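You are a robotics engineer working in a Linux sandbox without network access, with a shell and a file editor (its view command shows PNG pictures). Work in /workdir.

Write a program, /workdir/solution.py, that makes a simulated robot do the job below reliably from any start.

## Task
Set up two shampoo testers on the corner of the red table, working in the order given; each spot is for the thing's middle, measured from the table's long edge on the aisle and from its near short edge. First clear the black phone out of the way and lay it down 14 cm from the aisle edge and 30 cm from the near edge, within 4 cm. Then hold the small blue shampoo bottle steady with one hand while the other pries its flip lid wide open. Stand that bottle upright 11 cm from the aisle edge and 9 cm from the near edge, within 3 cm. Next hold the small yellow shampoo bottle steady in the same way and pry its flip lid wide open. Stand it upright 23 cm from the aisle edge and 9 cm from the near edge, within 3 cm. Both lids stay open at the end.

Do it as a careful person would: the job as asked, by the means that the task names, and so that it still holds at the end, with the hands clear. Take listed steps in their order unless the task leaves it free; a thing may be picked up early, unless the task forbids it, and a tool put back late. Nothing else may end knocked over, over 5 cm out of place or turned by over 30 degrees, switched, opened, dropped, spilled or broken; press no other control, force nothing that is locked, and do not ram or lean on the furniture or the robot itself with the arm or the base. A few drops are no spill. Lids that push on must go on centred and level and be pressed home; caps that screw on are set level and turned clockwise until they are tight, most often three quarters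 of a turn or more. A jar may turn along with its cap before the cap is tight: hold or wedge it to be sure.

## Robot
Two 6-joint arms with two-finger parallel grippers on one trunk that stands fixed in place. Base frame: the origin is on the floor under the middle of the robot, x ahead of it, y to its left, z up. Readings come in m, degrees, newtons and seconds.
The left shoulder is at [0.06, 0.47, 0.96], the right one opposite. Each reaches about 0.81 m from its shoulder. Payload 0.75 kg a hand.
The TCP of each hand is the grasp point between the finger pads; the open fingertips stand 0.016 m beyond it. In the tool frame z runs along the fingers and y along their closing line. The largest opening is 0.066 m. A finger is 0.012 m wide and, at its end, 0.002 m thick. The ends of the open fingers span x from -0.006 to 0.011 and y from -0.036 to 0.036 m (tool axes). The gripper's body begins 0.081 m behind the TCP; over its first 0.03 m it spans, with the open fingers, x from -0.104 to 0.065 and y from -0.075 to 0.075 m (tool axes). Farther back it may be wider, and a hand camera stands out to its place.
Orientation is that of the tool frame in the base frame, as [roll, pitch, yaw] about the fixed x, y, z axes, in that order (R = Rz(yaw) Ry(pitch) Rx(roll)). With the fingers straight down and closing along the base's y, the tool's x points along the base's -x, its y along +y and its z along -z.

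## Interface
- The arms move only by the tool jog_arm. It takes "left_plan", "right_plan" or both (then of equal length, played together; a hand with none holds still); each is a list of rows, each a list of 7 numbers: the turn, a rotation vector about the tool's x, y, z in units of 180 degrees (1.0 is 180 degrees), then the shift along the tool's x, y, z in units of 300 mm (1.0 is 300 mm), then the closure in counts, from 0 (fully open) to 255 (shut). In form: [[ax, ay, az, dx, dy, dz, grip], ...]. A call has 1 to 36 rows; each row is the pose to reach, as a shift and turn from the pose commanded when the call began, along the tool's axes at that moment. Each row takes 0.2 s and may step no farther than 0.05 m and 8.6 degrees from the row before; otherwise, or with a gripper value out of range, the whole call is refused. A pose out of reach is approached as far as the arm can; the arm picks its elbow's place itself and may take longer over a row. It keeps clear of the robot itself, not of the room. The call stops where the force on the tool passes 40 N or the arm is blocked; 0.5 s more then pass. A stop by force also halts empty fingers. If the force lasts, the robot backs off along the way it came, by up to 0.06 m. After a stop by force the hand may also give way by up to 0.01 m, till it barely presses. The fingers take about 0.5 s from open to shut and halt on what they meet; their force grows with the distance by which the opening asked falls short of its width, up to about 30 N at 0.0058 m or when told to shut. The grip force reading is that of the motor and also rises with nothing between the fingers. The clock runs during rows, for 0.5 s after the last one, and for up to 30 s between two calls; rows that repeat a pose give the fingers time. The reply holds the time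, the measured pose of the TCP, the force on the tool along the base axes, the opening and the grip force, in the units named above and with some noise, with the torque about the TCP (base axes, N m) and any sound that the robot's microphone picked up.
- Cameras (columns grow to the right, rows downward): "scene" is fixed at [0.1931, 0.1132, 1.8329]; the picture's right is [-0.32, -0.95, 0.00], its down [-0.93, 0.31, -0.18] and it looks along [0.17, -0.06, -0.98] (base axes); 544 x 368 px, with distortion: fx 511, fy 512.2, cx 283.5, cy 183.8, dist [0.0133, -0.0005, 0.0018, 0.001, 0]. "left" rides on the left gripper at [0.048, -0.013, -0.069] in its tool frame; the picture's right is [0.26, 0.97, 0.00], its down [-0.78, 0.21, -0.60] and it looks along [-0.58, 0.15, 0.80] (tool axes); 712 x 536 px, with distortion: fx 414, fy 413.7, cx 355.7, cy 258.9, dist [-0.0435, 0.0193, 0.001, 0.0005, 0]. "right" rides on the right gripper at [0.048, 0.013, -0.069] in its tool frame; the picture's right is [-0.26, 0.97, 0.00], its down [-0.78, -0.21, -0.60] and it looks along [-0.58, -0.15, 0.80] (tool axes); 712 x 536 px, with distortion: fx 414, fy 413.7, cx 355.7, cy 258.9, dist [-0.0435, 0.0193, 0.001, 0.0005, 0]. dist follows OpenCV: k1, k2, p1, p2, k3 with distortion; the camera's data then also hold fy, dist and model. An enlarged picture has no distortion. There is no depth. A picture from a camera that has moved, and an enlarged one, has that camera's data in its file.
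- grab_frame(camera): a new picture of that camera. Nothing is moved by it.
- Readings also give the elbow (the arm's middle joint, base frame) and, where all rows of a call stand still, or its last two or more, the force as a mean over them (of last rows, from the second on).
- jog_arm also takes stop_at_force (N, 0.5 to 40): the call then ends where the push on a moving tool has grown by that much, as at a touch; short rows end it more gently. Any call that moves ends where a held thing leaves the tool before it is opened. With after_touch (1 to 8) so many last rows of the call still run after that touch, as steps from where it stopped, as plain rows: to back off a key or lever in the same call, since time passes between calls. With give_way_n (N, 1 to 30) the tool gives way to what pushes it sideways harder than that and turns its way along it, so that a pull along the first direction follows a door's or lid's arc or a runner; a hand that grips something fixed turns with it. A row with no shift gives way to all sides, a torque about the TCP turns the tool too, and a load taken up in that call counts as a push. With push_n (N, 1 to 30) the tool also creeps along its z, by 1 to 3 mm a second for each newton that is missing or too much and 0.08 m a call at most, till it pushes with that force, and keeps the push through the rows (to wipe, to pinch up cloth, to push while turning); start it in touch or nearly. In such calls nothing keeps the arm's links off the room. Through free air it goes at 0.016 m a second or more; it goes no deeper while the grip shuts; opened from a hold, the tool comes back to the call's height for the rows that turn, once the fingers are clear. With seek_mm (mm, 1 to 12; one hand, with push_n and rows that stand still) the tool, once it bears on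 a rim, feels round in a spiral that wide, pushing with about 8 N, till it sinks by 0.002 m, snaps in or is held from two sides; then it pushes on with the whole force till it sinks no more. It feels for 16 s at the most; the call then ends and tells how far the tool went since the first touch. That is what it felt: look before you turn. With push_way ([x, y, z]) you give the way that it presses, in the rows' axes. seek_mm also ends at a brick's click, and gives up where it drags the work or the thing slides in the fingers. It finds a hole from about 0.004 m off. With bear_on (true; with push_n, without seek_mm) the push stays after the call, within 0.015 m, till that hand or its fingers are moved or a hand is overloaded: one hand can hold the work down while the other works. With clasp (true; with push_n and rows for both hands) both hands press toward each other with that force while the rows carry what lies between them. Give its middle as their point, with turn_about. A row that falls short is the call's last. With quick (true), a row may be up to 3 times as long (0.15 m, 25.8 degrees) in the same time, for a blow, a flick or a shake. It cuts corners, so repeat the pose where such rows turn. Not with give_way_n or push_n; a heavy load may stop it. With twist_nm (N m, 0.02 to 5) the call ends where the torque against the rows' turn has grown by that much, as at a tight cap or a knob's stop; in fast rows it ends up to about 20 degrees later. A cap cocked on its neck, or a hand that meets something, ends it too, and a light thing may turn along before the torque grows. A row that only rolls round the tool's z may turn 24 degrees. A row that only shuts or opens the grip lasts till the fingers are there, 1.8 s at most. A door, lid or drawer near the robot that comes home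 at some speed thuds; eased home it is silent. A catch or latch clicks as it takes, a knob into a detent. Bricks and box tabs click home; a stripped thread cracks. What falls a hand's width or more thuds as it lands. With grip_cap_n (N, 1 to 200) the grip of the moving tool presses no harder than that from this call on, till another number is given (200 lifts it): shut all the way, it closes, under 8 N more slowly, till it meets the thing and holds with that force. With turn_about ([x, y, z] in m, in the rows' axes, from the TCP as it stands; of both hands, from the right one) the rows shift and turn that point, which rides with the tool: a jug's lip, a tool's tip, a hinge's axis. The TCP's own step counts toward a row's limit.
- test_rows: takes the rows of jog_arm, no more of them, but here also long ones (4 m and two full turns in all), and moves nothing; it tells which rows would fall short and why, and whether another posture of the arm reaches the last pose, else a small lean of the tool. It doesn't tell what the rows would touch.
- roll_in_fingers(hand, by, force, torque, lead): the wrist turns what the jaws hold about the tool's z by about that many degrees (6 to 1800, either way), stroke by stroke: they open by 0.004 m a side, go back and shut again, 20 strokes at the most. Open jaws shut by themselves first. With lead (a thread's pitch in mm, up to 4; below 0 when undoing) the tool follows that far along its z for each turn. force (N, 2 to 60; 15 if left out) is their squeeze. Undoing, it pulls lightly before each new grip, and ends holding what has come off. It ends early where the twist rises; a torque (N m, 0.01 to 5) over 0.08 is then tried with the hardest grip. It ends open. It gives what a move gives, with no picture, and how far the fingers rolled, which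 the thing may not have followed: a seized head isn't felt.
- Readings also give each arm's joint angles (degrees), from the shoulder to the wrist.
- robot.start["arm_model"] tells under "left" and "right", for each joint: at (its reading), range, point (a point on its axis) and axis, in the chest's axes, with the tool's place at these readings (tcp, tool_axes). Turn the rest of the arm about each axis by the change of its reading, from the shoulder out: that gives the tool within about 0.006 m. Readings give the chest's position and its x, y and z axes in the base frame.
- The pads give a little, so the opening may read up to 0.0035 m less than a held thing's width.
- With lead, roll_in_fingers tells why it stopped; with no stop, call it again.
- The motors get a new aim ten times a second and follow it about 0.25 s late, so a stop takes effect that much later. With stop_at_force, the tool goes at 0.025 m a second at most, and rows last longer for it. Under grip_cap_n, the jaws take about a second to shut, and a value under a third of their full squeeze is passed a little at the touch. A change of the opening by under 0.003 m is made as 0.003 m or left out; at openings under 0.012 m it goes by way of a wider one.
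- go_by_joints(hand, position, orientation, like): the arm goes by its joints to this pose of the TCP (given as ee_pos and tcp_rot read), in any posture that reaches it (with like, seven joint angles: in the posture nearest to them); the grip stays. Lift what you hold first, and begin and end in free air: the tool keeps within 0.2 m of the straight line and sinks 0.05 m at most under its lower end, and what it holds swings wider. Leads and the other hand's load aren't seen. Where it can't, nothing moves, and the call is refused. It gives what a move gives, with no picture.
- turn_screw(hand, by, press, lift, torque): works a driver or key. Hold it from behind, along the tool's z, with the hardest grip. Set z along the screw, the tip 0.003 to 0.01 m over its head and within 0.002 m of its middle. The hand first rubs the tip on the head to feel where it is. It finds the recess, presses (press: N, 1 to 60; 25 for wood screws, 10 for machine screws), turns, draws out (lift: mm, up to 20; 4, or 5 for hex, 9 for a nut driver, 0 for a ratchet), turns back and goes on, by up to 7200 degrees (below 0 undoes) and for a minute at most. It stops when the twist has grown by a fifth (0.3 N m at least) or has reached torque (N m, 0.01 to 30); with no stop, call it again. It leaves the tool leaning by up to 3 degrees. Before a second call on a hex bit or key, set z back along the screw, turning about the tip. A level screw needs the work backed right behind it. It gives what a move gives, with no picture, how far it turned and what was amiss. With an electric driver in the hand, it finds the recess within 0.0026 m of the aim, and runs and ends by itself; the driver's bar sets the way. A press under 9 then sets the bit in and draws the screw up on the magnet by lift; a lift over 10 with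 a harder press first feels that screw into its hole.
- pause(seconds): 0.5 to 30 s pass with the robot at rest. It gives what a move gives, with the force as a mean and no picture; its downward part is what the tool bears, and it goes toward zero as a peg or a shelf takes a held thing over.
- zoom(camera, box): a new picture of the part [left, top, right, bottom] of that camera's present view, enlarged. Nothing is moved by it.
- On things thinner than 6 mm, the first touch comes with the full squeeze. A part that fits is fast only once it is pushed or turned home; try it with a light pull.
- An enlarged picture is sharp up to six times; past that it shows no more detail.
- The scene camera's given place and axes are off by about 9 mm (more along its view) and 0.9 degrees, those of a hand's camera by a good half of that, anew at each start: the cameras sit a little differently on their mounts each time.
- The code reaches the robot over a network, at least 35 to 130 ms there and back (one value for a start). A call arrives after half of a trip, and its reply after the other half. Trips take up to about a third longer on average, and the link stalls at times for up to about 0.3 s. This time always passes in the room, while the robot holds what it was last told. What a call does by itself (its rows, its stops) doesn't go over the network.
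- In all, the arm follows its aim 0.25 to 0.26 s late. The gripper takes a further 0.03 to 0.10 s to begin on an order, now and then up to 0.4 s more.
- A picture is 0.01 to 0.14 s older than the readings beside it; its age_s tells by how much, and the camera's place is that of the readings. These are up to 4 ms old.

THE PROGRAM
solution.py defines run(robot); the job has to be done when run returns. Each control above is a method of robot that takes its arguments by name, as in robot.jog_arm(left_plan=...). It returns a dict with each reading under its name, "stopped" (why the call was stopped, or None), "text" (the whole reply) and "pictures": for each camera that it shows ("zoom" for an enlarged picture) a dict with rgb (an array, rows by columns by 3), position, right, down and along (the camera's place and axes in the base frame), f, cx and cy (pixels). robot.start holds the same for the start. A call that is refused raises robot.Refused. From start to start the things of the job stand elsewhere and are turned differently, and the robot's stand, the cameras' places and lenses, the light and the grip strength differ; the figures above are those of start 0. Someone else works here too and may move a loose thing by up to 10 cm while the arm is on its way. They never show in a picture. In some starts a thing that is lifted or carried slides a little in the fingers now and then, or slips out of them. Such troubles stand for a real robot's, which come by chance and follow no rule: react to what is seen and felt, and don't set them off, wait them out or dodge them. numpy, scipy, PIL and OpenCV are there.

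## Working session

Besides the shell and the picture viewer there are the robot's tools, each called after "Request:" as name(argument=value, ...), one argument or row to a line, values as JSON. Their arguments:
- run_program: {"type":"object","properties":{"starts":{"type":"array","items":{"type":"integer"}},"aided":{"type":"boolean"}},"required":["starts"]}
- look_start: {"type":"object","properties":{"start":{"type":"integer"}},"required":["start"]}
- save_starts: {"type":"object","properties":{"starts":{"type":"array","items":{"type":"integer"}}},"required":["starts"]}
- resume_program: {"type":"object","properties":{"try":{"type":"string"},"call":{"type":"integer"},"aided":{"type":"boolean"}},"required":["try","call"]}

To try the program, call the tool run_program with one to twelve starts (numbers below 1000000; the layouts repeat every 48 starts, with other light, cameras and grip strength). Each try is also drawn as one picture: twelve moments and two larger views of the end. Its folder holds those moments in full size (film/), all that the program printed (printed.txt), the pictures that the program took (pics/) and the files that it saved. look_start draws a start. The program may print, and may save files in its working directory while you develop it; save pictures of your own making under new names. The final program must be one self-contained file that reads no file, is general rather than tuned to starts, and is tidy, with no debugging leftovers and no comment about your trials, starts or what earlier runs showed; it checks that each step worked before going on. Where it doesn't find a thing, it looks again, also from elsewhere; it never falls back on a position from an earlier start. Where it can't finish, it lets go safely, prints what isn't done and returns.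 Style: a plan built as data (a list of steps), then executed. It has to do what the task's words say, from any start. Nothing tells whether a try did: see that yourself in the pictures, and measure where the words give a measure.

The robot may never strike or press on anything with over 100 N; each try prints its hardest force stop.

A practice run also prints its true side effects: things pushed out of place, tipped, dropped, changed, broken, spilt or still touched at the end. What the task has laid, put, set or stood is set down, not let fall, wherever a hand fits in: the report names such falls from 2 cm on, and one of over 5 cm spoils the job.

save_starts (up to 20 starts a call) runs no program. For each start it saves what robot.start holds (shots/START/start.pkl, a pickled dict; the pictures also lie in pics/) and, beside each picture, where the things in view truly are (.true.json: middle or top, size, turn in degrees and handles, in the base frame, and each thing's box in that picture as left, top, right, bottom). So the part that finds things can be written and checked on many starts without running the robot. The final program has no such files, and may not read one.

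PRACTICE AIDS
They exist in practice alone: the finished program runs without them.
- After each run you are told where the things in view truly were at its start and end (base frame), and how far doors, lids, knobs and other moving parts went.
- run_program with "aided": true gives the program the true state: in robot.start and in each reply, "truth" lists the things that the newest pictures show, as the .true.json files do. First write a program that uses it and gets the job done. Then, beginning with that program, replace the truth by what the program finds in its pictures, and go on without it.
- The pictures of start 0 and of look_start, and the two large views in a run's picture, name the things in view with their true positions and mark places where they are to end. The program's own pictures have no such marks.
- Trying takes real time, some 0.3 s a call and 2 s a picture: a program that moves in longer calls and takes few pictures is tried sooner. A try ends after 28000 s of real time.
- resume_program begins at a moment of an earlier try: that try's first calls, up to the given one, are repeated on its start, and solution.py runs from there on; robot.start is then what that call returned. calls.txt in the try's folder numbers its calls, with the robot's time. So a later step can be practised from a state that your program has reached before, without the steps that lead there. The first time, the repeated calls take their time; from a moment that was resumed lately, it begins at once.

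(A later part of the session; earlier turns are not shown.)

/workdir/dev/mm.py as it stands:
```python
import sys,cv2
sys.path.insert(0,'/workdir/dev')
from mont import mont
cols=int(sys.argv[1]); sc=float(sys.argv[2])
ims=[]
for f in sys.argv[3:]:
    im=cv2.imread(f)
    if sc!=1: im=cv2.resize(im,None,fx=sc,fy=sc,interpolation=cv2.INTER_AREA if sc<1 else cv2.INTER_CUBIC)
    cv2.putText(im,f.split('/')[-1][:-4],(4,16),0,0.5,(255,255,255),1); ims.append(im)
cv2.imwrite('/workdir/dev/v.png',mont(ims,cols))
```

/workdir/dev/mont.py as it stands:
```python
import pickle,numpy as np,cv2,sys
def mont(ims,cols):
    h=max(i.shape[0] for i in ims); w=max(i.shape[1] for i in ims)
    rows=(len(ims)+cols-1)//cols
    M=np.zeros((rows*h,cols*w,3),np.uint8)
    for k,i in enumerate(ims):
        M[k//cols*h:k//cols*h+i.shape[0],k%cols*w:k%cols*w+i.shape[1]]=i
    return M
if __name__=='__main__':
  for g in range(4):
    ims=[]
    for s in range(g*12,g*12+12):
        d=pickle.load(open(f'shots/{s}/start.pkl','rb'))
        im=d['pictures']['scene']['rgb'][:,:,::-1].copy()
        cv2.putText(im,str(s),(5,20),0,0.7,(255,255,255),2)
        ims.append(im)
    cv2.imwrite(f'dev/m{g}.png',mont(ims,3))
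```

```bash
cd /workdir; cat > dev/arm.py <<'E'
import numpy as np, cv2, pickle, time
from scipy.spatial.transform import Rotation as Rot
from scipy.optimize import least_squares
np.set_printoptions(precision=4,suppress=True,linewidth=160)
UP=np.array([0,0,1.])
def rot(axis,deg): return Rot.from_rotvec(np.asarray(axis,float)*deg,degrees=True).as_matrix()
def rotvec(R): return Rot.from_matrix(R).as_rotvec(degrees=True)
def heading(deg): return np.array([np.cos(np.radians(deg)),np.sin(np.radians(deg)),0.])
def wrap(d): return (np.asarray(d)+180)%360-180
def tool(az,pitch,roll=0):
    return Rot.from_euler('ZYZ',[az,90+pitch,roll],degrees=True).as_matrix()
class Link:
    def __init__(s,robot):
        s.robot=robot; s.state=dict(robot.start); s.n=0
    def call(s,name,**k):
        o=getattr(s.robot,name)(**k); s.state.update(o); s.n+=1; return o
class Arm:
    def __init__(s,link,side):
        s.link=link; s.side=side; m=link.state['arm_model'][side]
        chest=np.array(link.state['chest position']); P=np.array(m['point'])+chest
        s.shoulder=P[1]; up=P[3]-P[1]
        s.upper=np.linalg.norm(up); s.fore=np.linalg.norm(P[5]-P[3]); s.hand=np.linalg.norm(np.array(m['tcp'])+chest-P[5])
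        g=round(m['axis'][0][2]); s.sign=np.array([g,1,1,g,1,g])
        s.crook=np.degrees(np.arctan2(up@heading(g*m['at'][0]),up[2]))-m['at'][1]
        s.limits=np.delete(np.array(m['range']),2,0)
        s.aim=s.pose(); s.grip=0; s.trim=np.zeros((2,3))
    def read(s,k): return s.link.state[f'{s.side}_{k}']
    def pose(s): return np.array(s.read('ee_pos')),Rot.from_euler('xyz',s.read('tcp_rot'),degrees=True).as_matrix()
    def joints(s): return np.delete(s.read('joint angles'),2)*s.sign
    def frames(s,q):
        out=heading(q[0]); a=np.radians([q[1]+s.crook,q[1]+q[2]])
        elbow=s.shoulder+s.upper*(np.sin(a[0])*out+np.cos(a[0])*UP)
        wrist=elbow+s.fore*(np.sin(a[1])*out+np.cos(a[1])*UP)
        return elbow,wrist,Rot.from_euler('ZY',[q[0],q[1]+q[2]],degrees=True).as_matrix()
    def forward(s,q):
        _,w,F=s.frames(q); R=F@Rot.from_euler('ZYZ',q[3:],degrees=True).as_matrix()
        return w+s.hand*R[:,2],R
    def big_joints(s,p,R):
        w=p-s.hand*R[:,2]-s.shoulder; d=min(np.linalg.norm(w),s.upper+s.fore-1e-4)
        bend=np.arccos(np.clip((d*d-s.upper**2-s.fore**2)/(2*s.upper*s.fore),-1,1))
        a=np.arctan2(np.hypot(w[0],w[1]),w[2])-np.arctan2(s.fore*np.sin(bend),s.upper+s.fore*np.cos(bend))
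        return np.degrees([np.arctan2(w[1],w[0]),a,bend])+[0,-s.crook,s.crook]
    def inverse(s,p,R,flip=False):
        q=s.big_joints(p,R); M=s.frames(q)[2].T@R
        w=np.degrees([np.arctan2(M[1,2],M[0,2]),np.arccos(np.clip(M[2,2],-1,1)),np.arctan2(M[2,1],-M[2,0])])
        return np.r_[q,wrap([w[0]+180,-w[1],w[2]+180]) if flip else w]
    def lag(s,q,p,way):
        elbow,wrist,_=s.frames(q); load=(0.25*elbow+0.35*wrist+0.4*p-s.shoulder)@heading(q[0])
        falling=np.array([0.15,6.4*load,0.9])+s.trim[0]; rising=np.array([-0.15,0.05,-0.1])+s.trim[1]
        return (falling*(1-way)+rising*(1+way))/2
    def command(s,p,R,way):
        q=s.big_joints(p,R); _,w0,F0=s.frames(q); _,w1,F1=s.frames(q-s.lag(q,p,way)); T=F1@F0.T
        return w1+T@(p-w0),T@R
    def send(s,aims,**k):
        dense=[]; last=s.aim
        for a in aims:
            n=int(max(1,np.ceil(np.linalg.norm(a[0]-last[0])/0.048),np.ceil(np.linalg.norm(rotvec(last[1].T@a[1]))/8.3)))
            dense+=between(last,a,n); last=a
        for i in range(0,len(dense),36):
            p0,R0=s.aim; part=dense[i:i+36]
            rows=[[*map(float,rotvec(R0.T@R)/180),*map(float,R0.T@(p-p0)/0.3),s.grip] for p,R in part]
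            o=s.link.call('jog_arm',**{s.side+'_plan':rows},**k); s.aim=part[-1]
            if o['stopped']: s.aim=s.pose(); print('STOP',o['stopped']); break
        return o
    def follow(s,path,learn=True,relax=True,**k):
        q0=last=s.big_joints(*s.pose()); way=np.zeros(3); aims=[]
        for p,R in path:
            q=s.big_joints(p,R); moved=abs(q-last)>0.07
            way=np.where(moved,np.sign(q-last),way); last=np.where(moved,q,last)
            aims.append(s.command(p,R,way))
        aims+=[aims[-1]]*2
        if relax: aims.append(s.command(p,R,np.zeros(3)))
        o=s.send(aims,**k)
        if learn and not o['stopped']:
            e=s.big_joints(*s.pose())-q
            for j in range(3):
                if way[j]: s.trim[int(way[j]>0),j]+=0.5*np.clip(e[j],-.4,.4)
        return o
    def move(s,p=None,R=None,step=0.03,turn=7,**k):
        a=s.pose(); b=(a[0] if p is None else np.array(p,float),a[1] if R is None else R)
        n=int(max(1,np.ceil(np.linalg.norm(b[0]-a[0])/step),np.ceil(np.linalg.norm(rotvec(a[1].T@b[1]))/turn)))
        return s.follow(between(a,b,n),**k)
    def reach(s,p,R,tol=0.001,**k):
        for i in range(4):
            s.move(p,R,**k)
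            if np.linalg.norm(s.pose()[0]-p)<tol: break
        return i+1
    def swing(s,p,R,flip=None):
        p=np.array(p,float)
        if flip is None: flip=min((False,True),key=lambda f:abs(s.inverse(p,R,f)-s.joints()).sum())
        a=s.command(p,R,np.zeros(3)); q=s.inverse(p,R,flip)*s.sign
        o=s.link.call('go_by_joints',hand=s.side,position=[*map(float,a[0])],orientation=[*map(float,Rot.from_matrix(a[1]).as_euler('xyz',degrees=True))],like=[*map(float,np.insert(q,2,0))])
        s.aim=a
        return o
    def fingers(s,grip,rows=3,**k):
        s.grip=grip; return s.send([s.aim]*rows,**k)
    def show(s,tag='',p=None):
        a,R=s.pose()
        print(s.link.n,s.side[0],tag,a,'' if p is None else ((a-p)*1000).round(1),'F',s.read('contact_force'),'w',s.read('grip_width'),s.read('grasp_force'),'q',s.joints().round().astype(int),'t',s.link.state['clock'])
def between(a,b,n):
    r=rotvec(a[1].T@b[1])
    return [(a[0]+(b[0]-a[0])*t,a[1]@rot(r,t)) for t in np.arange(1,n+1)/n]
def proj(pic,P):
    d=np.array(P)-pic['position']; z=d@pic['along']
    return np.stack([pic['cx']+pic['f']*(d@pic['right'])/z,pic['cy']+pic['f']*(d@pic['down'])/z],-1)
def snap(L,name,cam,box=None):
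    o=L.call('grab_frame',camera=cam) if box is None else L.call('zoom',camera=cam,box=[int(round(v)) for v in box])
    pic=dict(o['pictures'][cam if box is None else 'zoom']); pic['truth']=o.get('truth'); pic['state']={k:v for k,v in L.state.items() if k not in('pictures','truth','text','arm_model')}
    cv2.imwrite(name+'.png',pic['rgb'][:,:,::-1]); pickle.dump(pic,open(name+'.pkl','wb')); return pic
def around(pic,P,r):
    u=proj(pic,P); h,w=pic['rgb'].shape[:2]; rx=r*w/h
    u=np.clip(u,[rx,r],[w-rx,h-r]); return [u[0]-rx,u[1]-r,u[0]+rx,u[1]+r]
E
cat dev/arm.py > solution.py; cat >> solution.py <<'E'
def run(robot):
    t0=time.time()
    L=Link(robot); l=Arm(L,'left'); r=Arm(L,'right')
    print(l.forward(l.joints())[0],l.pose()[0],l.crook,l.upper,l.fore,l.hand)
    rng=np.random.default_rng(0)
    l.swing([0.25,0.35,1.15],tool(-40,60)); l.show()
    r.swing([0.3,-0.25,1.15],tool(40,60)); r.show()
    sc=snap(L,'scene','scene')
    B=np.array([0.38,0.165,0.94]); Y=np.array([0.52,0.165,0.93])
    snap(L,'sb','scene',around(sc,B,31)); snap(L,'sy','scene',around(sc,Y,31)); snap(L,'sc','scene',around(sc,[0.29,-0.16,0.75],31)); snap(L,'sp','scene',around(sc,[0.429,-0.018,0.75],60))
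    print('time',time.time()-t0)
    p0=np.array([0.36,-0.08,1.0])
    for k in range(10):
        p=p0+rng.uniform(-1,1,3)*(0.04 if k<5 else 0.005); r.move(p,tool(50,20)); r.show('mv',p)
    print(r.trim,'time',time.time()-t0)
    # side views of the bottles
    r.move([0.42,-0.08,0.92],tool(90,35)); pic=snap(L,'side','right')
    snap(L,'side_b','right',around(pic,B-[0,0,.09],170)); snap(L,'side_y','right',around(pic,Y-[0,0,.09],170))
    r.move([0.36,-0.13,0.86],tool(60,50)); pic=snap(L,'rim','right')
    r.move([0.34,-0.1,1.05],tool(60,50))
    # left looks at the lids from above
    l.move([0.36,0.19,1.02],tool(-30,110)); pic=snap(L,'top','left'); snap(L,'top_b','left',around(pic,B,100))
    l.move([0.46,0.19,1.02],tool(-30,90)); pic=snap(L,'top2','left'); snap(L,'top_y','left',around(pic,Y,100))
    # right looks at the left hand
    l.move([0.36,0.1,1.06],tool(-70,10)); r.move([0.27,-0.1,1.1],tool(50,45)); pic=snap(L,'hand1','right')
    l.fingers(255); snap(L,'hand2','right')
    l.move([0.36,0.1,1.06],tool(-45,10,90)); snap(L,'hand3','right');  l.fingers(0); snap(L,'hand4','right')
    print('time',time.time()-t0)
E
```

```text
(no output)
```

Request:
run_program(
  starts=[0],
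  aided=true,
)

```text
start 0: the program ran to its end; ended at 51 s after 39 calls; force stops 0; side effects: none; picture: runs/007_start0/film.png
truly, at the start (base frame, m): black phone middle [0.429, -0.018, 0.754], turned -129.0 degrees; red table front corner top [0.58, 0.01, 0.75], turned -90.0 degrees; shampoo bottle middle [0.38, 0.165, 0.84], turned -90.0 degrees; blue shampoo flip lid middle [0.38, 0.165, 0.935], turned to -0.0 degrees (shut 0.0, open 150.0); shampoo bottle middle [0.52, 0.165, 0.835], turned -90.0 degrees; yellow shampoo flip lid middle [0.52, 0.165, 0.925], turned to -0.0 degrees (shut 0.0, open 150.0); snack pouch middle [0.47, 0.302, 0.783], turned -90.0 degrees; snack pouch middle [0.436, 0.472, 0.786], turned -89.0 degrees; black phone side key middle [0.425, -0.064, 0.754], slid to -0.0 (shut 0.0, open 0.001); small snack pouch middle [0.521, 0.299, 0.76], turned -90.0 degrees; black phone volume key middle [0.478, -0.009, 0.754], slid to -0.0 (shut 0.0, open 0.001); small snack pouch middle [0.521, 0.469, 0.765], turned -90.0 degrees
truly, at the end (base frame, m): black phone middle [0.429, -0.018, 0.754], turned -129.0 degrees; red table front corner top [0.58, 0.01, 0.75], turned -90.0 degrees; shampoo bottle middle [0.38, 0.165, 0.84], turned -90.0 degrees; blue shampoo flip lid middle [0.38, 0.165, 0.935], turned to -0.0 degrees (shut 0.0, open 150.0); shampoo bottle middle [0.52, 0.165, 0.835], turned -90.0 degrees; yellow shampoo flip lid middle [0.52, 0.165, 0.925], turned to -0.0 degrees (shut 0.0, open 150.0); black phone volume key middle [0.478, -0.009, 0.754], slid to -0.0 (shut 0.0, open 0.001); black phone side key middle [0.425, -0.064, 0.754], slid to -0.0 (shut 0.0, open 0.001); snack pouch middle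 [0.47, 0.302, 0.783], turned -90.0 degrees; small snack pouch middle [0.521, 0.299, 0.76], turned -90.0 degrees
truly, parts that move: blue shampoo flip lid turns from 0 (shut) to 150 (open) degrees: -0 at the start, -0 to -0 on the way, -0 at the end; yellow shampoo flip lid turns from 0 (shut) to 150 (open) degrees: -0 at the start, -0 to -0 on the way, -0 at the end; black phone side key slides from 0 (shut) to 1 (open) mm: -0 at the start, -0 to -0 on the way, -0 at the end; black phone volume key slides from 0 (shut) to 1 (open) mm: -0 at the start, -0 to -0 on the way, -0 at the end; controller small key slides from 0 (shut) to 2 (open) mm: -0 at the start, -0 to -0 on the way, -0 at the end
[0.3621 0.3003 1.0691] [0.3618 0.2998 1.0689] 11.217979491226487 0.305847756244835 0.3000822220658865 0.199710840967635
1 l  [0.2516 0.3487 1.1502]  F [6.6, -6.0, 11.4] w 0.066 0.1 q [-27 -41 112  -6  80  12] t 1.6
2 r  [ 0.3006 -0.2468  1.1482]  F [7.6, 9.2, 8.8] w 0.066 0.2 q [ 44 -23 101  -2  73   4] t 3.2
time 11.60225510597229
8 r mv [ 0.3518 -0.1402  1.0143] [-19.2 -41.8  51. ] F [0.2, 1.3, 6.5] w 0.066 0.1 q [ 49 -10 129 -21   2  23] t 5.8
9 r mv [ 0.311  -0.0844  1.0702] [-10.3 -29.5  37.2] F [-1.4, -2.5, -1.8] w 0.066 0.0 q [ 62 -10 116 -36  21  43] t 8.1
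10 r mv [ 0.3528 -0.098   1.0348] [-15.7 -36.4  31.3] F [-2.4, -8.3, -3.7] w 0.066 0.0 q [ 54  -5 119 -27  11  31] t 10.4
11 r mv [ 0.3694 -0.1005  0.9922] [-25.4 -45.8  32. ] F [-2.0, 2.4, 4.4] w 0.066 0.0 q [ 51   0 121 -36   4  39] t 12.0
12 r mv [ 0.3714 -0.1515  1.0512] [-17.2 -34.2  32.8] F [3.4, 5.5, 1.8] w 0.066 0.0 q [ 44 -11 121  12  16 -12] t 14.3
13 r mv [ 0.3363 -0.1172  1.0295] [-20.5 -40.8  29.1] F [-5.3, -9.3, -4.5] w 0.066 0.1 q [ 54  -9 123 -23  13  27] t 16.5
14 r mv [ 0.3336 -0.1211  1.024 ] [-24.4 -40.3  28.7] F [-5.2, -6.9, -0.2] w 0.066 0.0 q [ 54 -10 124 -23  12  26] t 18.6
15 r mv [ 0.3319 -0.1178  1.0259] [-24.3 -39.5  24.4] F [-5.3, -6.8, -1.5] w 0.066 0.1 q [ 55  -9 123 -24  13  28] t 20.6
16 r mv [ 0.3363 -0.1217  1.0287] [-24.9 -40.5  23.7] F [-5.5, -8.9, -1.4] w 0.066 0.0 q [ 53 -10 123 -18  14  21] t 22.6
17 r mv [ 0.3394 -0.1201  1.0209] [-25.4 -42.   19.4] F [-3.5, -8.5, -1.9] w 0.066 0.0 q [ 53  -8 123 -21  13  24] t 24.6
[[-0.6809 -0.2    -0.2   ]
 [-0.5603 -1.8    -1.4   ]] time 47.05097699165344
time 119.58852458000183
```

```bash
cd /workdir; cat dev/arm.py > solution.py; cat >> solution.py <<'E'
def extra(o): return [x for x in o['text'].split('\n') if not x.startswith(('left_','right_','chest','clock'))]
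def run(robot):
    t0=time.time()
    L=Link(robot); l=Arm(L,'left'); r=Arm(L,'right')
    r.swing([0.3,-0.25,1.15],tool(40,60)); r.show()
    p=np.array([0.37,-0.1,0.97])
    a=r.pose()
    for P,R in between(a,(p,tool(50,20)),7):
        o=r.move(P,R,learn=False); r.show('mv',P); print(r.inverse(P,R).round(),extra(o),round(time.time()-t0,1))
    r.swing([0.3,-0.25,1.15],tool(40,60),False); r.show()
    o=r.move(p,tool(50,20),learn=False); r.show('mv',p); print(extra(o))
    r.swing(p,tool(50,20),True); r.show('sw',p)
    rng=np.random.default_rng(0); p0=p+[0,0,0.04]
    for k in range(10):
        p=p0+rng.uniform(-1,1,3)*(0.04 if k<5 else 0.005); o=r.move(p,tool(50,10)); r.show('mv',p)
    print(extra(o),r.trim,time.time()-t0)
E
```

```text
(no output)
```

Request:
run_program(
  starts=[0],
  aided=true,
)

```text
start 0: the program ran to its end; ended at 34 s after 21 calls; force stops 0; side effects: none; picture: runs/008_start0/film.png
truly, at the start (base frame, m): black phone middle [0.429, -0.018, 0.754], turned -129.0 degrees; red table front corner top [0.58, 0.01, 0.75], turned -90.0 degrees; shampoo bottle middle [0.38, 0.165, 0.84], turned -90.0 degrees; blue shampoo flip lid middle [0.38, 0.165, 0.935], turned to -0.0 degrees (shut 0.0, open 150.0); shampoo bottle middle [0.52, 0.165, 0.835], turned -90.0 degrees; yellow shampoo flip lid middle [0.52, 0.165, 0.925], turned to -0.0 degrees (shut 0.0, open 150.0); snack pouch middle [0.47, 0.302, 0.783], turned -90.0 degrees; snack pouch middle [0.436, 0.472, 0.786], turned -89.0 degrees; black phone side key middle [0.425, -0.064, 0.754], slid to -0.0 (shut 0.0, open 0.001); small snack pouch middle [0.521, 0.299, 0.76], turned -90.0 degrees; black phone volume key middle [0.478, -0.009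, 0.754], slid to -0.0 (shut 0.0, open 0.001); small snack pouch middle [0.521, 0.469, 0.765], turned -90.0 degrees
truly, at the end (base frame, m): black phone middle [0.429, -0.018, 0.754], turned -129.0 degrees; red table front corner top [0.58, 0.01, 0.75], turned -90.0 degrees; shampoo bottle middle [0.38, 0.165, 0.84], turned -90.0 degrees; blue shampoo flip lid middle [0.38, 0.165, 0.935], turned to -0.0 degrees (shut 0.0, open 150.0); shampoo bottle middle [0.52, 0.165, 0.835], turned -90.0 degrees; yellow shampoo flip lid middle [0.52, 0.165, 0.925], turned to -0.0 degrees (shut 0.0, open 150.0); black phone volume key middle [0.478, -0.009, 0.754], slid to -0.0 (shut 0.0, open 0.001); snack pouch middle [0.47, 0.302, 0.783], turned -90.0 degrees; snack pouch middle [0.436, 0.472, 0.786], turned -89.0 degrees; small snack pouch middle [0.521, 0.299, 0.76], turned -90.0 degrees; small snack pouch middle [0.521, 0.469, 0.765], turned -90.0 degrees
truly, parts that move: blue shampoo flip lid turns from 0 (shut) to 150 (open) degrees: -0 at the start, -0 to -0 on the way, -0 at the end; yellow shampoo flip lid turns from 0 (shut) to 150 (open) degrees: -0 at the start, -0 to -0 on the way, -0 at the end; black phone side key slides from 0 (shut) to 1 (open) mm: -0 at the start, -0 to -0 on the way, -0 at the end; black phone volume key slides from 0 (shut) to 1 (open) mm: -0 at the start, -0 to -0 on the way, -0 at the end; controller small key slides from 0 (shut) to 2 (open) mm: -0 at the start, -0 to -0 on the way, -0 at the end; controller key slides from 0 (shut) to 2 (open) mm: -0 at the start, -0 to -0 on the way, -0 at the end
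16.6
7 r mv [ 0.3527 -0.137   1.0209] [ -7.4 -16.   25.4] F [-1.6, 1.9, 5.4] w 0.066 0.0 q [ 49 -10 129 -21   1  22] t 10.4
[  50.   -4.  131. -176.   11.  177.] ["right hand out of reach, approached as far as the arm can: row 1 (row 1: the arm can't take that pose from this posture; short by 0.015 m and 1.0 degrees)", "right joints allow a turn about the tool's z of: [210.0, -310.0]"] 18.4
8 r mv [ 0.3604 -0.12    0.984 ] [ -9.6 -20.   14. ] F [-3.7, -3.0, -0.5] w 0.066 0.1 q [ 49  -2 132   0 -14   0] t 12.6
[  50.    5.  131. -180.   26.  180.] ["right joints allow a turn about the tool's z of: [170.0, -170.0]"] 21.8
9 r  [ 0.3009 -0.2477  1.1423]  F [1.0, 1.7, -8.8] w 0.066 0.0 q [ 44 -23 102  -2  72   4] t 15.1
10 r mv [ 0.3517 -0.1407  1.015 ] [-18.3 -40.7  45. ] F [-0.8, 2.1, 5.7] w 0.066 0.1 q [ 49 -10 129 -15   2  16] t 17.0
["right hand out of reach, approached as far as the arm can: row 6 (row 6: the arm can't take that pose from this posture; short by 0.004 m and 1.0 degrees)", "right joints allow a turn about the tool's z of: [180.0, -240.0]"]
11 r sw [ 0.3716 -0.1001  0.9808] [ 1.6 -0.1 10.8] F [2.2, -0.1, 7.3] w 0.066 0.1 q [ 50   4 130  -1 -25   1] t 18.3
12 r mv [ 0.3812 -0.1185  0.9722] [ 0.2 -0.1 -1.1] F [5.1, 2.2, -2.9] w 0.066 0.0 q [ 46   8 135  -5 -43   3] t 19.9
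13 r mv [ 0.3315 -0.0731  1.0442] [0.2 1.8 1.2] F [2.2, 6.3, 2.5] w 0.066 0.0 q [ 59  -2 130  19 -29 -15] t 21.9
14 r mv [ 0.3772 -0.0817  1.0121] [-1.3 -0.1 -1.4] F [-0.8, 1.5, -4.8] w 0.066 0.1 q [ 51   5 128   3 -32  -2] t 23.5
15 r mv [ 0.4073 -0.0759  0.9681] [ 2.5 -1.2 -2.1] F [2.2, 0.7, -1.3] w 0.066 0.0 q [ 48  15 125  -2 -40   2] t 25.1
16 r mv [ 0.3982 -0.1371  1.0276] [-0.4  0.2 -0.8] F [4.1, 3.7, -2.6] w 0.066 0.1 q [ 41  -1 132 -17 -32  13] t 26.8
17 r mv [ 0.3654 -0.0966  1.0096] [-1.4 -0.2 -0.8] F [-1.2, -0.3, -1.3] w 0.066 0.1 q [ 51   3 132   2 -34  -2] t 28.6
18 r mv [ 0.3677 -0.1008  1.0033] [-0.3 -0.  -2. ] F [1.0, 3.7, -4.4] w 0.066 0.0 q [ 50   3 133   1 -36  -1] t 29.9
19 r mv [ 0.3669 -0.0988  1.0118] [ 0.7 -0.5  0.3] F [0.4, 0.1, -1.1] w 0.066 0.0 q [ 51   2 132   2 -34  -2] t 31.3
20 r mv [ 0.3731 -0.1012  1.0156] [ 1.9 -0.   0.6] F [2.4, 1.7, -1.6] w 0.066 0.0 q [ 50   2 132   0 -33   0] t 32.7
21 r mv [ 0.3752 -0.0978  1.0107] [ 0.4  0.3 -0.8] F [0.4, 2.8, -3.4] w 0.066 0.2 q [ 50   3 131  -1 -34   1] t 34.1
["right joints allow a turn about the tool's z of: [170.0, -170.0]"] [[ 0.1284  0.0951 -0.3875]
 [ 0.1654  0.1025  0.0081]] 60.97185182571411
```

```bash
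cd /workdir; cat $(ls -d runs/* | tail -1)/printed.txt | cut -c1-330
```

```text
1 r  [ 0.3009 -0.2467  1.1482]  F [7.8, 8.6, 9.4] w 0.066 0.1 q [ 44 -23 101  -2  73   4] t 1.6
2 r mv [ 0.3092 -0.2257  1.1224] [-1.6  0.  -0.3] F [-0.4, 1.8, 0.5] w 0.066 0.2 q [ 46 -23 108  -2  60   5] t 3.2
[ 45. -23. 108.  -2.  60.   5.] ["right joints allow a turn about the tool's z of: [170.0, -180.0]"] 5.3
3 r mv [ 0.3196 -0.2043  1.0979] [-1.   0.5  0.6] F [0.9, 2.2, 0.3] w 0.066 0.0 q [ 47 -22 115  -3  47   5] t 4.8
[ 47. -22. 115.  -3.  47.   5.] ["right joints allow a turn about the tool's z of: [170.0, -180.0]"] 8.0
4 r mv [ 0.3288 -0.184   1.0729] [-1.7 -0.2  1.1] F [-2.3, 0.7, 1.4] w 0.066 0.1 q [ 48 -20 120  -3  33   6] t 6.4
[ 48. -20. 120.  -3.  33.   6.] ["right joints allow a turn about the tool's z of: [170.0, -180.0]"] 10.6
5 r mv [ 0.3404 -0.1633  1.0454] [ 0.  -0.4 -1. ] F [-0.1, -0.5, -0.4] w 0.066 0.1 q [ 48 -16 125  -5  19   7] t 7.9
[ 48. -16. 125.  -5.  18.   7.] ["right joints allow a turn about the tool's z of: [170.0, -180.0]"] 14.0
6 r mv [ 0.3512 -0.1424  1.0196] [ 0.9 -0.5 -1.3] F [-0.2, -2.8, -3.5] w 0.066 0.1 q [ 49 -11 129 -18   4  19] t 9.5
[ 49. -11. 129. -19.   4.  21.] ["right joints allow a turn about the tool's z of: [170.0, -210.0]"] 16.6
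7 r mv [ 0.3527 -0.137   1.0209] [ -7.4 -16.   25.4] F [-1.6, 1.9, 5.4] w 0.066 0.0 q [ 49 -10 129 -21   1  22] t 10.4
[  50.   -4.  131. -176.   11.  177.] ["right hand out of reach, approached as far as the arm can: row 1 (row 1: the arm can't take that pose from this posture; short by 0.015 m and 1.0 degrees)", "right joints allow a turn about the tool's z of: [210.0, -310.0]"] 18.4
8 r mv [ 0.3604 -0.12    0.984 ] [ -9.6 -20.   14. ] F [-3.7, -3.0, -0.5] w 0.066 0.1 q [ 49  -2 132   0 -14   0] t 12.6
[  50.    5.  131. -180.   26.  180.] ["right joints allow a turn about the tool's z of: [170.0, -170.0]"] 21.8
9 r  [ 0.3009 -0.2477  1.1423]  F [1.0, 1.7, -8.8] w 0.066 0.0 q [ 44 -23 102  -2  72   4] t 15.1
10 r mv [ 0.3517 -0.1407  1.015 ] [-18.3 -40.7  45. ] F [-0.8, 2.1, 5.7] w 0.066 0.1 q [ 49 -10 129 -15   2  16] t 17.0
["right hand out of reach, approached as far as the arm can: row 6 (row 6: the arm can't take that pose from this posture; short by 0.004 m and 1.0 degrees)", "right joints allow a turn about the tool's z of: [180.0, -240.0]"]
11 r sw [ 0.3716 -0.1001  0.9808] [ 1.6 -0.1 10.8] F [2.2, -0.1, 7.3] w 0.066 0.1 q [ 50   4 130  -1 -25   1] t 18.3
12 r mv [ 0.3812 -0.1185  0.9722] [ 0.2 -0.1 -1.1] F [5.1, 2.2, -2.9] w 0.066 0.0 q [ 46   8 135  -5 -43   3] t 19.9
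13 r mv [ 0.3315 -0.0731  1.0442] [0.2 1.8 1.2] F [2.2, 6.3, 2.5] w 0.066 0.0 q [ 59  -2 130  19 -29 -15] t 21.9
14 r mv [ 0.3772 -0.0817  1.0121] [-1.3 -0.1 -1.4] F [-0.8, 1.5, -4.8] w 0.066 0.1 q [ 51   5 128   3 -32  -2] t 23.5
15 r mv [ 0.4073 -0.0759  0.9681] [ 2.5 -1.2 -2.1] F [2.2, 0.7, -1.3] w 0.066 0.0 q [ 48  15 125  -2 -40   2] t 25.1
16 r mv [ 0.3982 -0.1371  1.0276] [-0.4  0.2 -0.8] F [4.1, 3.7, -2.6] w 0.066 0.1 q [ 41  -1 132 -17 -32  13] t 26.8
17 r mv [ 0.3654 -0.0966  1.0096] [-1.4 -0.2 -0.8] F [-1.2, -0.3, -1.3] w 0.066 0.1 q [ 51   3 132   2 -34  -2] t 28.6
18 r mv [ 0.3677 -0.1008  1.0033] [-0.3 -0.  -2. ] F [1.0, 3.7, -4.4] w 0.066 0.0 q [ 50   3 133   1 -36  -1] t 29.9
19 r mv [ 0.3669 -0.0988  1.0118] [ 0.7 -0.5  0.3] F [0.4, 0.1, -1.1] w 0.066 0.0 q [ 51   2 132   2 -34  -2] t 31.3
20 r mv [ 0.3731 -0.1012  1.0156] [ 1.9 -0.   0.6] F [2.4, 1.7, -1.6] w 0.066 0.0 q [ 50   2 132   0 -33   0] t 32.7
21 r mv [ 0.3752 -0.0978  1.0107] [ 0.4  0.3 -0.8] F [0.4, 2.8, -3.4] w 0.066 0.2 q [ 50   3 131  -1 -34   1] t 34.1
["right joints allow a turn about the tool's z of: [170.0, -170.0]"] [[ 0.1284  0.0951 -0.3875]
 [ 0.1654  0.1025  0.0081]] 60.97185182571411
```

```bash
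cd /workdir/runs/007_start0; python3 ../../dev/mm.py 3 0.9 sb.png sy.png sc.png sp.png top_b.png top_y.png side.png rim.png side_b.png
```

```text
(no output)
```

View /workdir/dev/v.png

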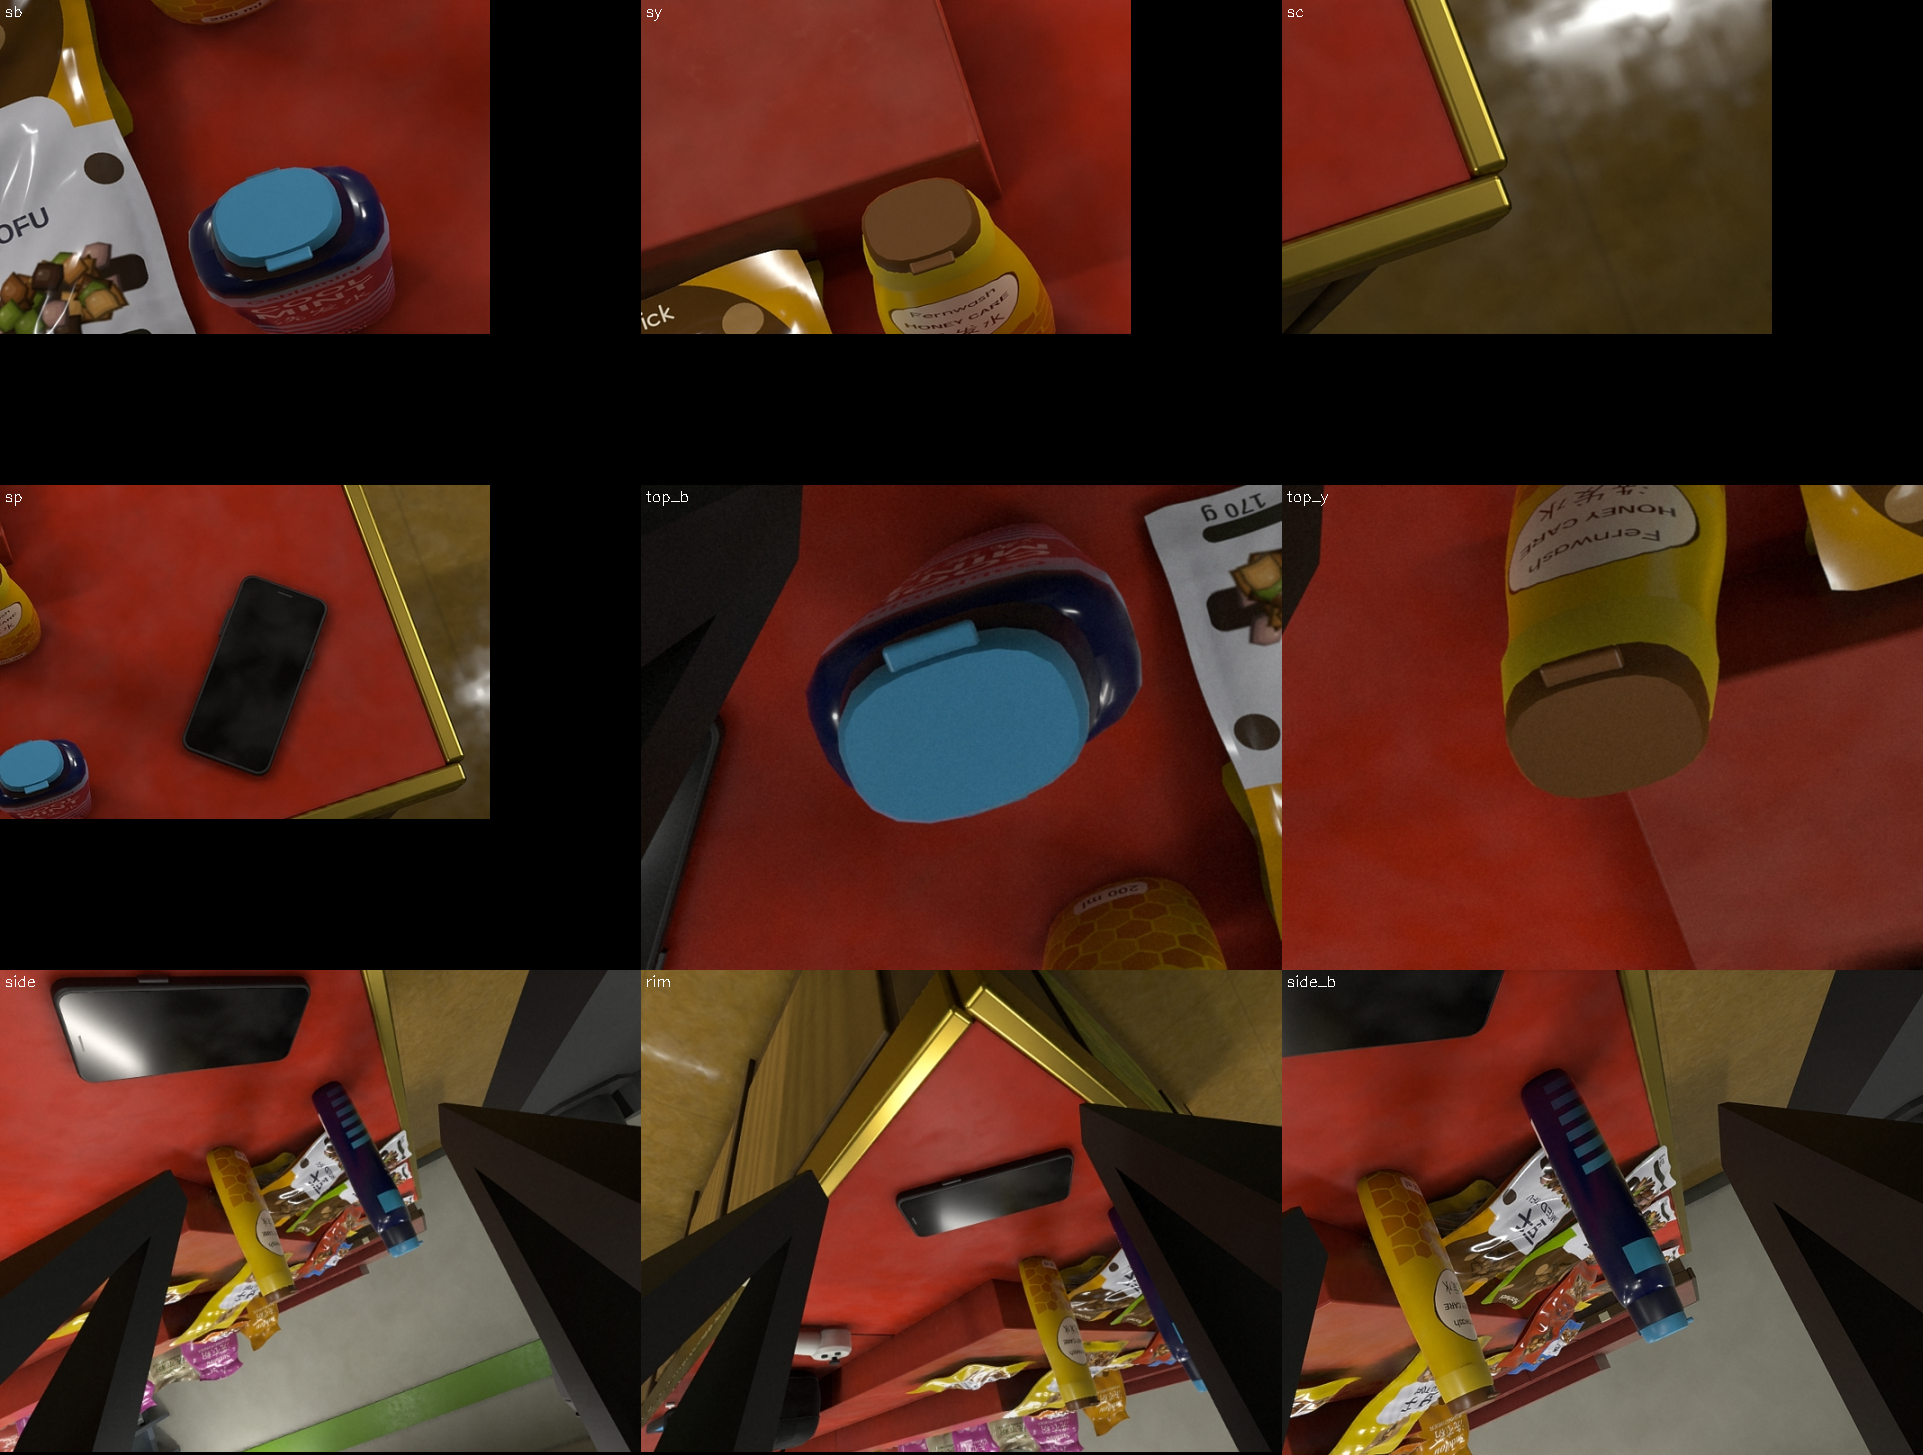

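```bash
cd /workdir/runs/007_start0; python3 ../../dev/mm.py 2 1 hand1.png hand2.png hand3.png hand4.png
```

```text
(no output)
```

View /workdir/dev/v.png

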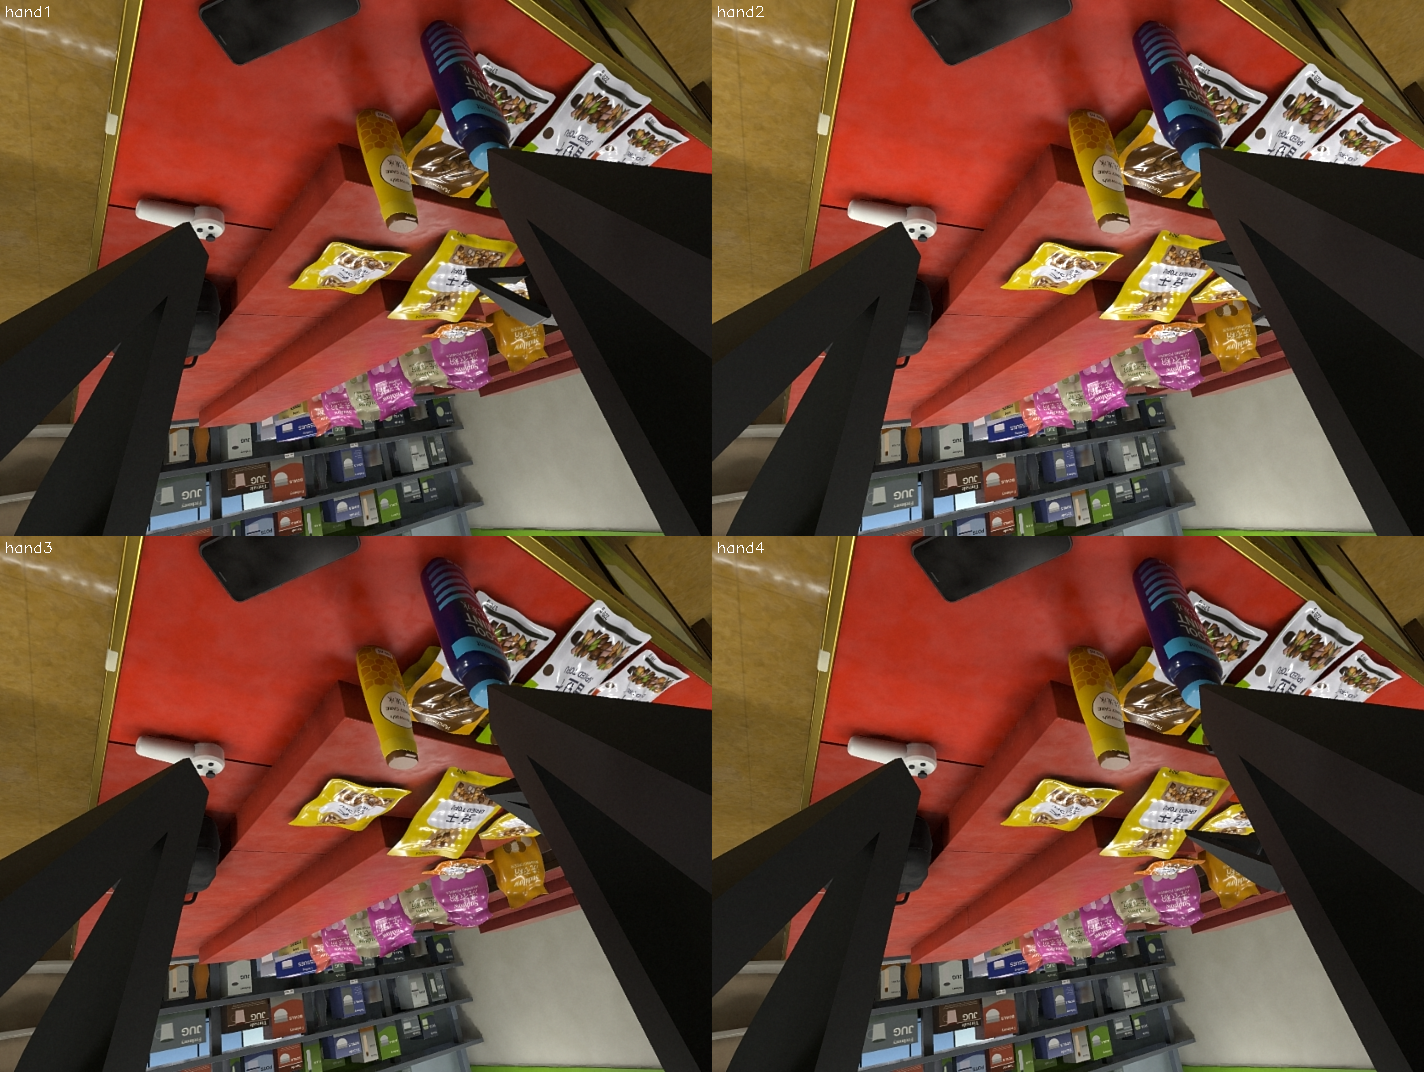

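```bash
cd /workdir; cat dev/arm.py > solution.py; cat >> solution.py <<'E'
def run(robot):
    L=Link(robot); l=Arm(L,'left'); r=Arm(L,'right')
    l.swing([0.2,0.45,1.15],tool(-20,60))
    sc=robot.start['pictures']['scene']
    p=np.array([0.40,0.02,1.12]); c=p-0.05*heading(70)
    r.swing(p,tool(70,0),True); r.move(p,tool(70,0)); r.show()
    snap(L,'h_open','scene',around(sc,c,60)); r.fingers(255); snap(L,'h_shut','scene',around(sc,c,60)); snap(L,'h_tip','scene',around(sc,p,31))
    r.swing(p,tool(70,0,90),True); r.move(p,tool(70,0,90)); snap(L,'h_side','scene',around(sc,c,60)); snap(L,'h_tip2','scene',around(sc,p,31))
    r.fingers(0)
    B=np.array([0.38,0.165,0.84]); Y=np.array([0.52,0.165,0.84])
    r.swing([0.36,-0.1,0.98],tool(90,45),False)
    r.move([0.40,-0.08,0.85],tool(90,40)); r.show(); pic=snap(L,'side','right'); snap(L,'side_b','right',around(pic,B,150)); 
    r.move([0.51,-0.08,0.85],tool(80,40)); r.show(); pic=snap(L,'side2','right'); snap(L,'side_y','right',around(pic,Y,150))
    r.move([0.3,-0.1,1.0],tool(60,60)); r.show()
    r.move([0.22,0.1,0.98],tool(25,55)); r.show(); pic=snap(L,'front','right')
    r.move([0.3,-0.2,1.1],tool(60,60)); r.show()
    snap(L,'scene','scene')
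E
```

```text
(no output)
```

Request:
run_program(
  starts=[0],
  aided=true,
)

```text
start 0: the program ran to its end; ended at 31 s after 24 calls; force stops 0; side effects: none; picture: runs/009_start0/film.png
truly, at the start (base frame, m): black phone middle [0.429, -0.018, 0.754], turned -129.0 degrees; red table front corner top [0.58, 0.01, 0.75], turned -90.0 degrees; shampoo bottle middle [0.38, 0.165, 0.84], turned -90.0 degrees; blue shampoo flip lid middle [0.38, 0.165, 0.935], turned to -0.0 degrees (shut 0.0, open 150.0); shampoo bottle middle [0.52, 0.165, 0.835], turned -90.0 degrees; yellow shampoo flip lid middle [0.52, 0.165, 0.925], turned to -0.0 degrees (shut 0.0, open 150.0); snack pouch middle [0.47, 0.302, 0.783], turned -90.0 degrees; snack pouch middle [0.436, 0.472, 0.786], turned -89.0 degrees; black phone side key middle [0.425, -0.064, 0.754], slid to -0.0 (shut 0.0, open 0.001); small snack pouch middle [0.521, 0.299, 0.76], turned -90.0 degrees; black phone volume key middle [0.478, -0.009, 0.754], slid to -0.0 (shut 0.0, open 0.001); small snack pouch middle [0.521, 0.469, 0.765], turned -90.0 degrees
truly, at the end (base frame, m): black phone middle [0.429, -0.018, 0.754], turned -129.0 degrees; red table front corner top [0.58, 0.01, 0.75], turned -90.0 degrees; shampoo bottle middle [0.38, 0.165, 0.84], turned -90.0 degrees; blue shampoo flip lid middle [0.38, 0.165, 0.935], turned to -0.0 degrees (shut 0.0, open 150.0); shampoo bottle middle [0.52, 0.165, 0.835], turned -90.0 degrees; yellow shampoo flip lid middle [0.52, 0.165, 0.925], turned to -0.0 degrees (shut 0.0, open 150.0); black phone side key middle [0.425, -0.064, 0.754], slid to -0.0 (shut 0.0, open 0.001); snack pouch middle [0.436, 0.472, 0.786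], turned -89.0 degrees; black phone volume key middle [0.478, -0.009, 0.754], slid to -0.0 (shut 0.0, open 0.001)
truly, parts that move: blue shampoo flip lid turns from 0 (shut) to 150 (open) degrees: -0 at the start, -0 to -0 on the way, -0 at the end; yellow shampoo flip lid turns from 0 (shut) to 150 (open) degrees: -0 at the start, -0 to -0 on the way, -0 at the end; black phone side key slides from 0 (shut) to 1 (open) mm: -0 at the start, -0 to -0 on the way, -0 at the end; black phone volume key slides from 0 (shut) to 1 (open) mm: -0 at the start, -0 to -0 on the way, -0 at the end; controller small key slides from 0 (shut) to 2 (open) mm: -0 at the start, -0 to -0 on the way, -0 at the end; controller key slides from 0 (shut) to 2 (open) mm: -0 at the start, -0 to -0 on the way, -0 at the end; controller thumb stick turns from -20 (shut) to 20 (open) degrees: 0 at the start, 0 to 0 on the way, 0 at the end
3 r  [0.4008 0.0191 1.1228]  F [2.2, 1.5, 1.0] w 0.066 0.1 q [ 48  14  99 -46 -31  41] t 6.5
14 r  [ 0.4018 -0.0793  0.8511]  F [-0.6, -0.3, -1.3] w 0.066 0.0 q [  35   30  104   76   40 -115] t 19.1
17 r  [ 0.5112 -0.0811  0.8487]  F [4.0, 3.7, -2.2] w 0.066 0.1 q [ 29  41  84  67  40 -99] t 21.3
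20 r  [ 0.3004 -0.1009  0.996 ]  F [1.6, 1.1, -4.0] w 0.066 0.1 q [ 56  -1 108   3  43  -6] t 24.5
21 r  [0.2188 0.0991 0.9788]  F [-0.5, -7.9, -5.0] w 0.066 0.0 q [ 84  36  58 -31  69  66] t 27.2
23 r  [ 0.2996 -0.1981  1.1014]  F [4.0, 5.5, 2.8] w 0.066 0.1 q [ 44 -18 106   9  63 -18] t 30.9
```

```bash
cd /workdir; cd $(ls -d runs/* | tail -1); python3 ../../dev/mm.py 3 1.15 h_open.png h_shut.png h_tip.png h_side.png h_tip2.png scene.png
```

```text
(no output)
```

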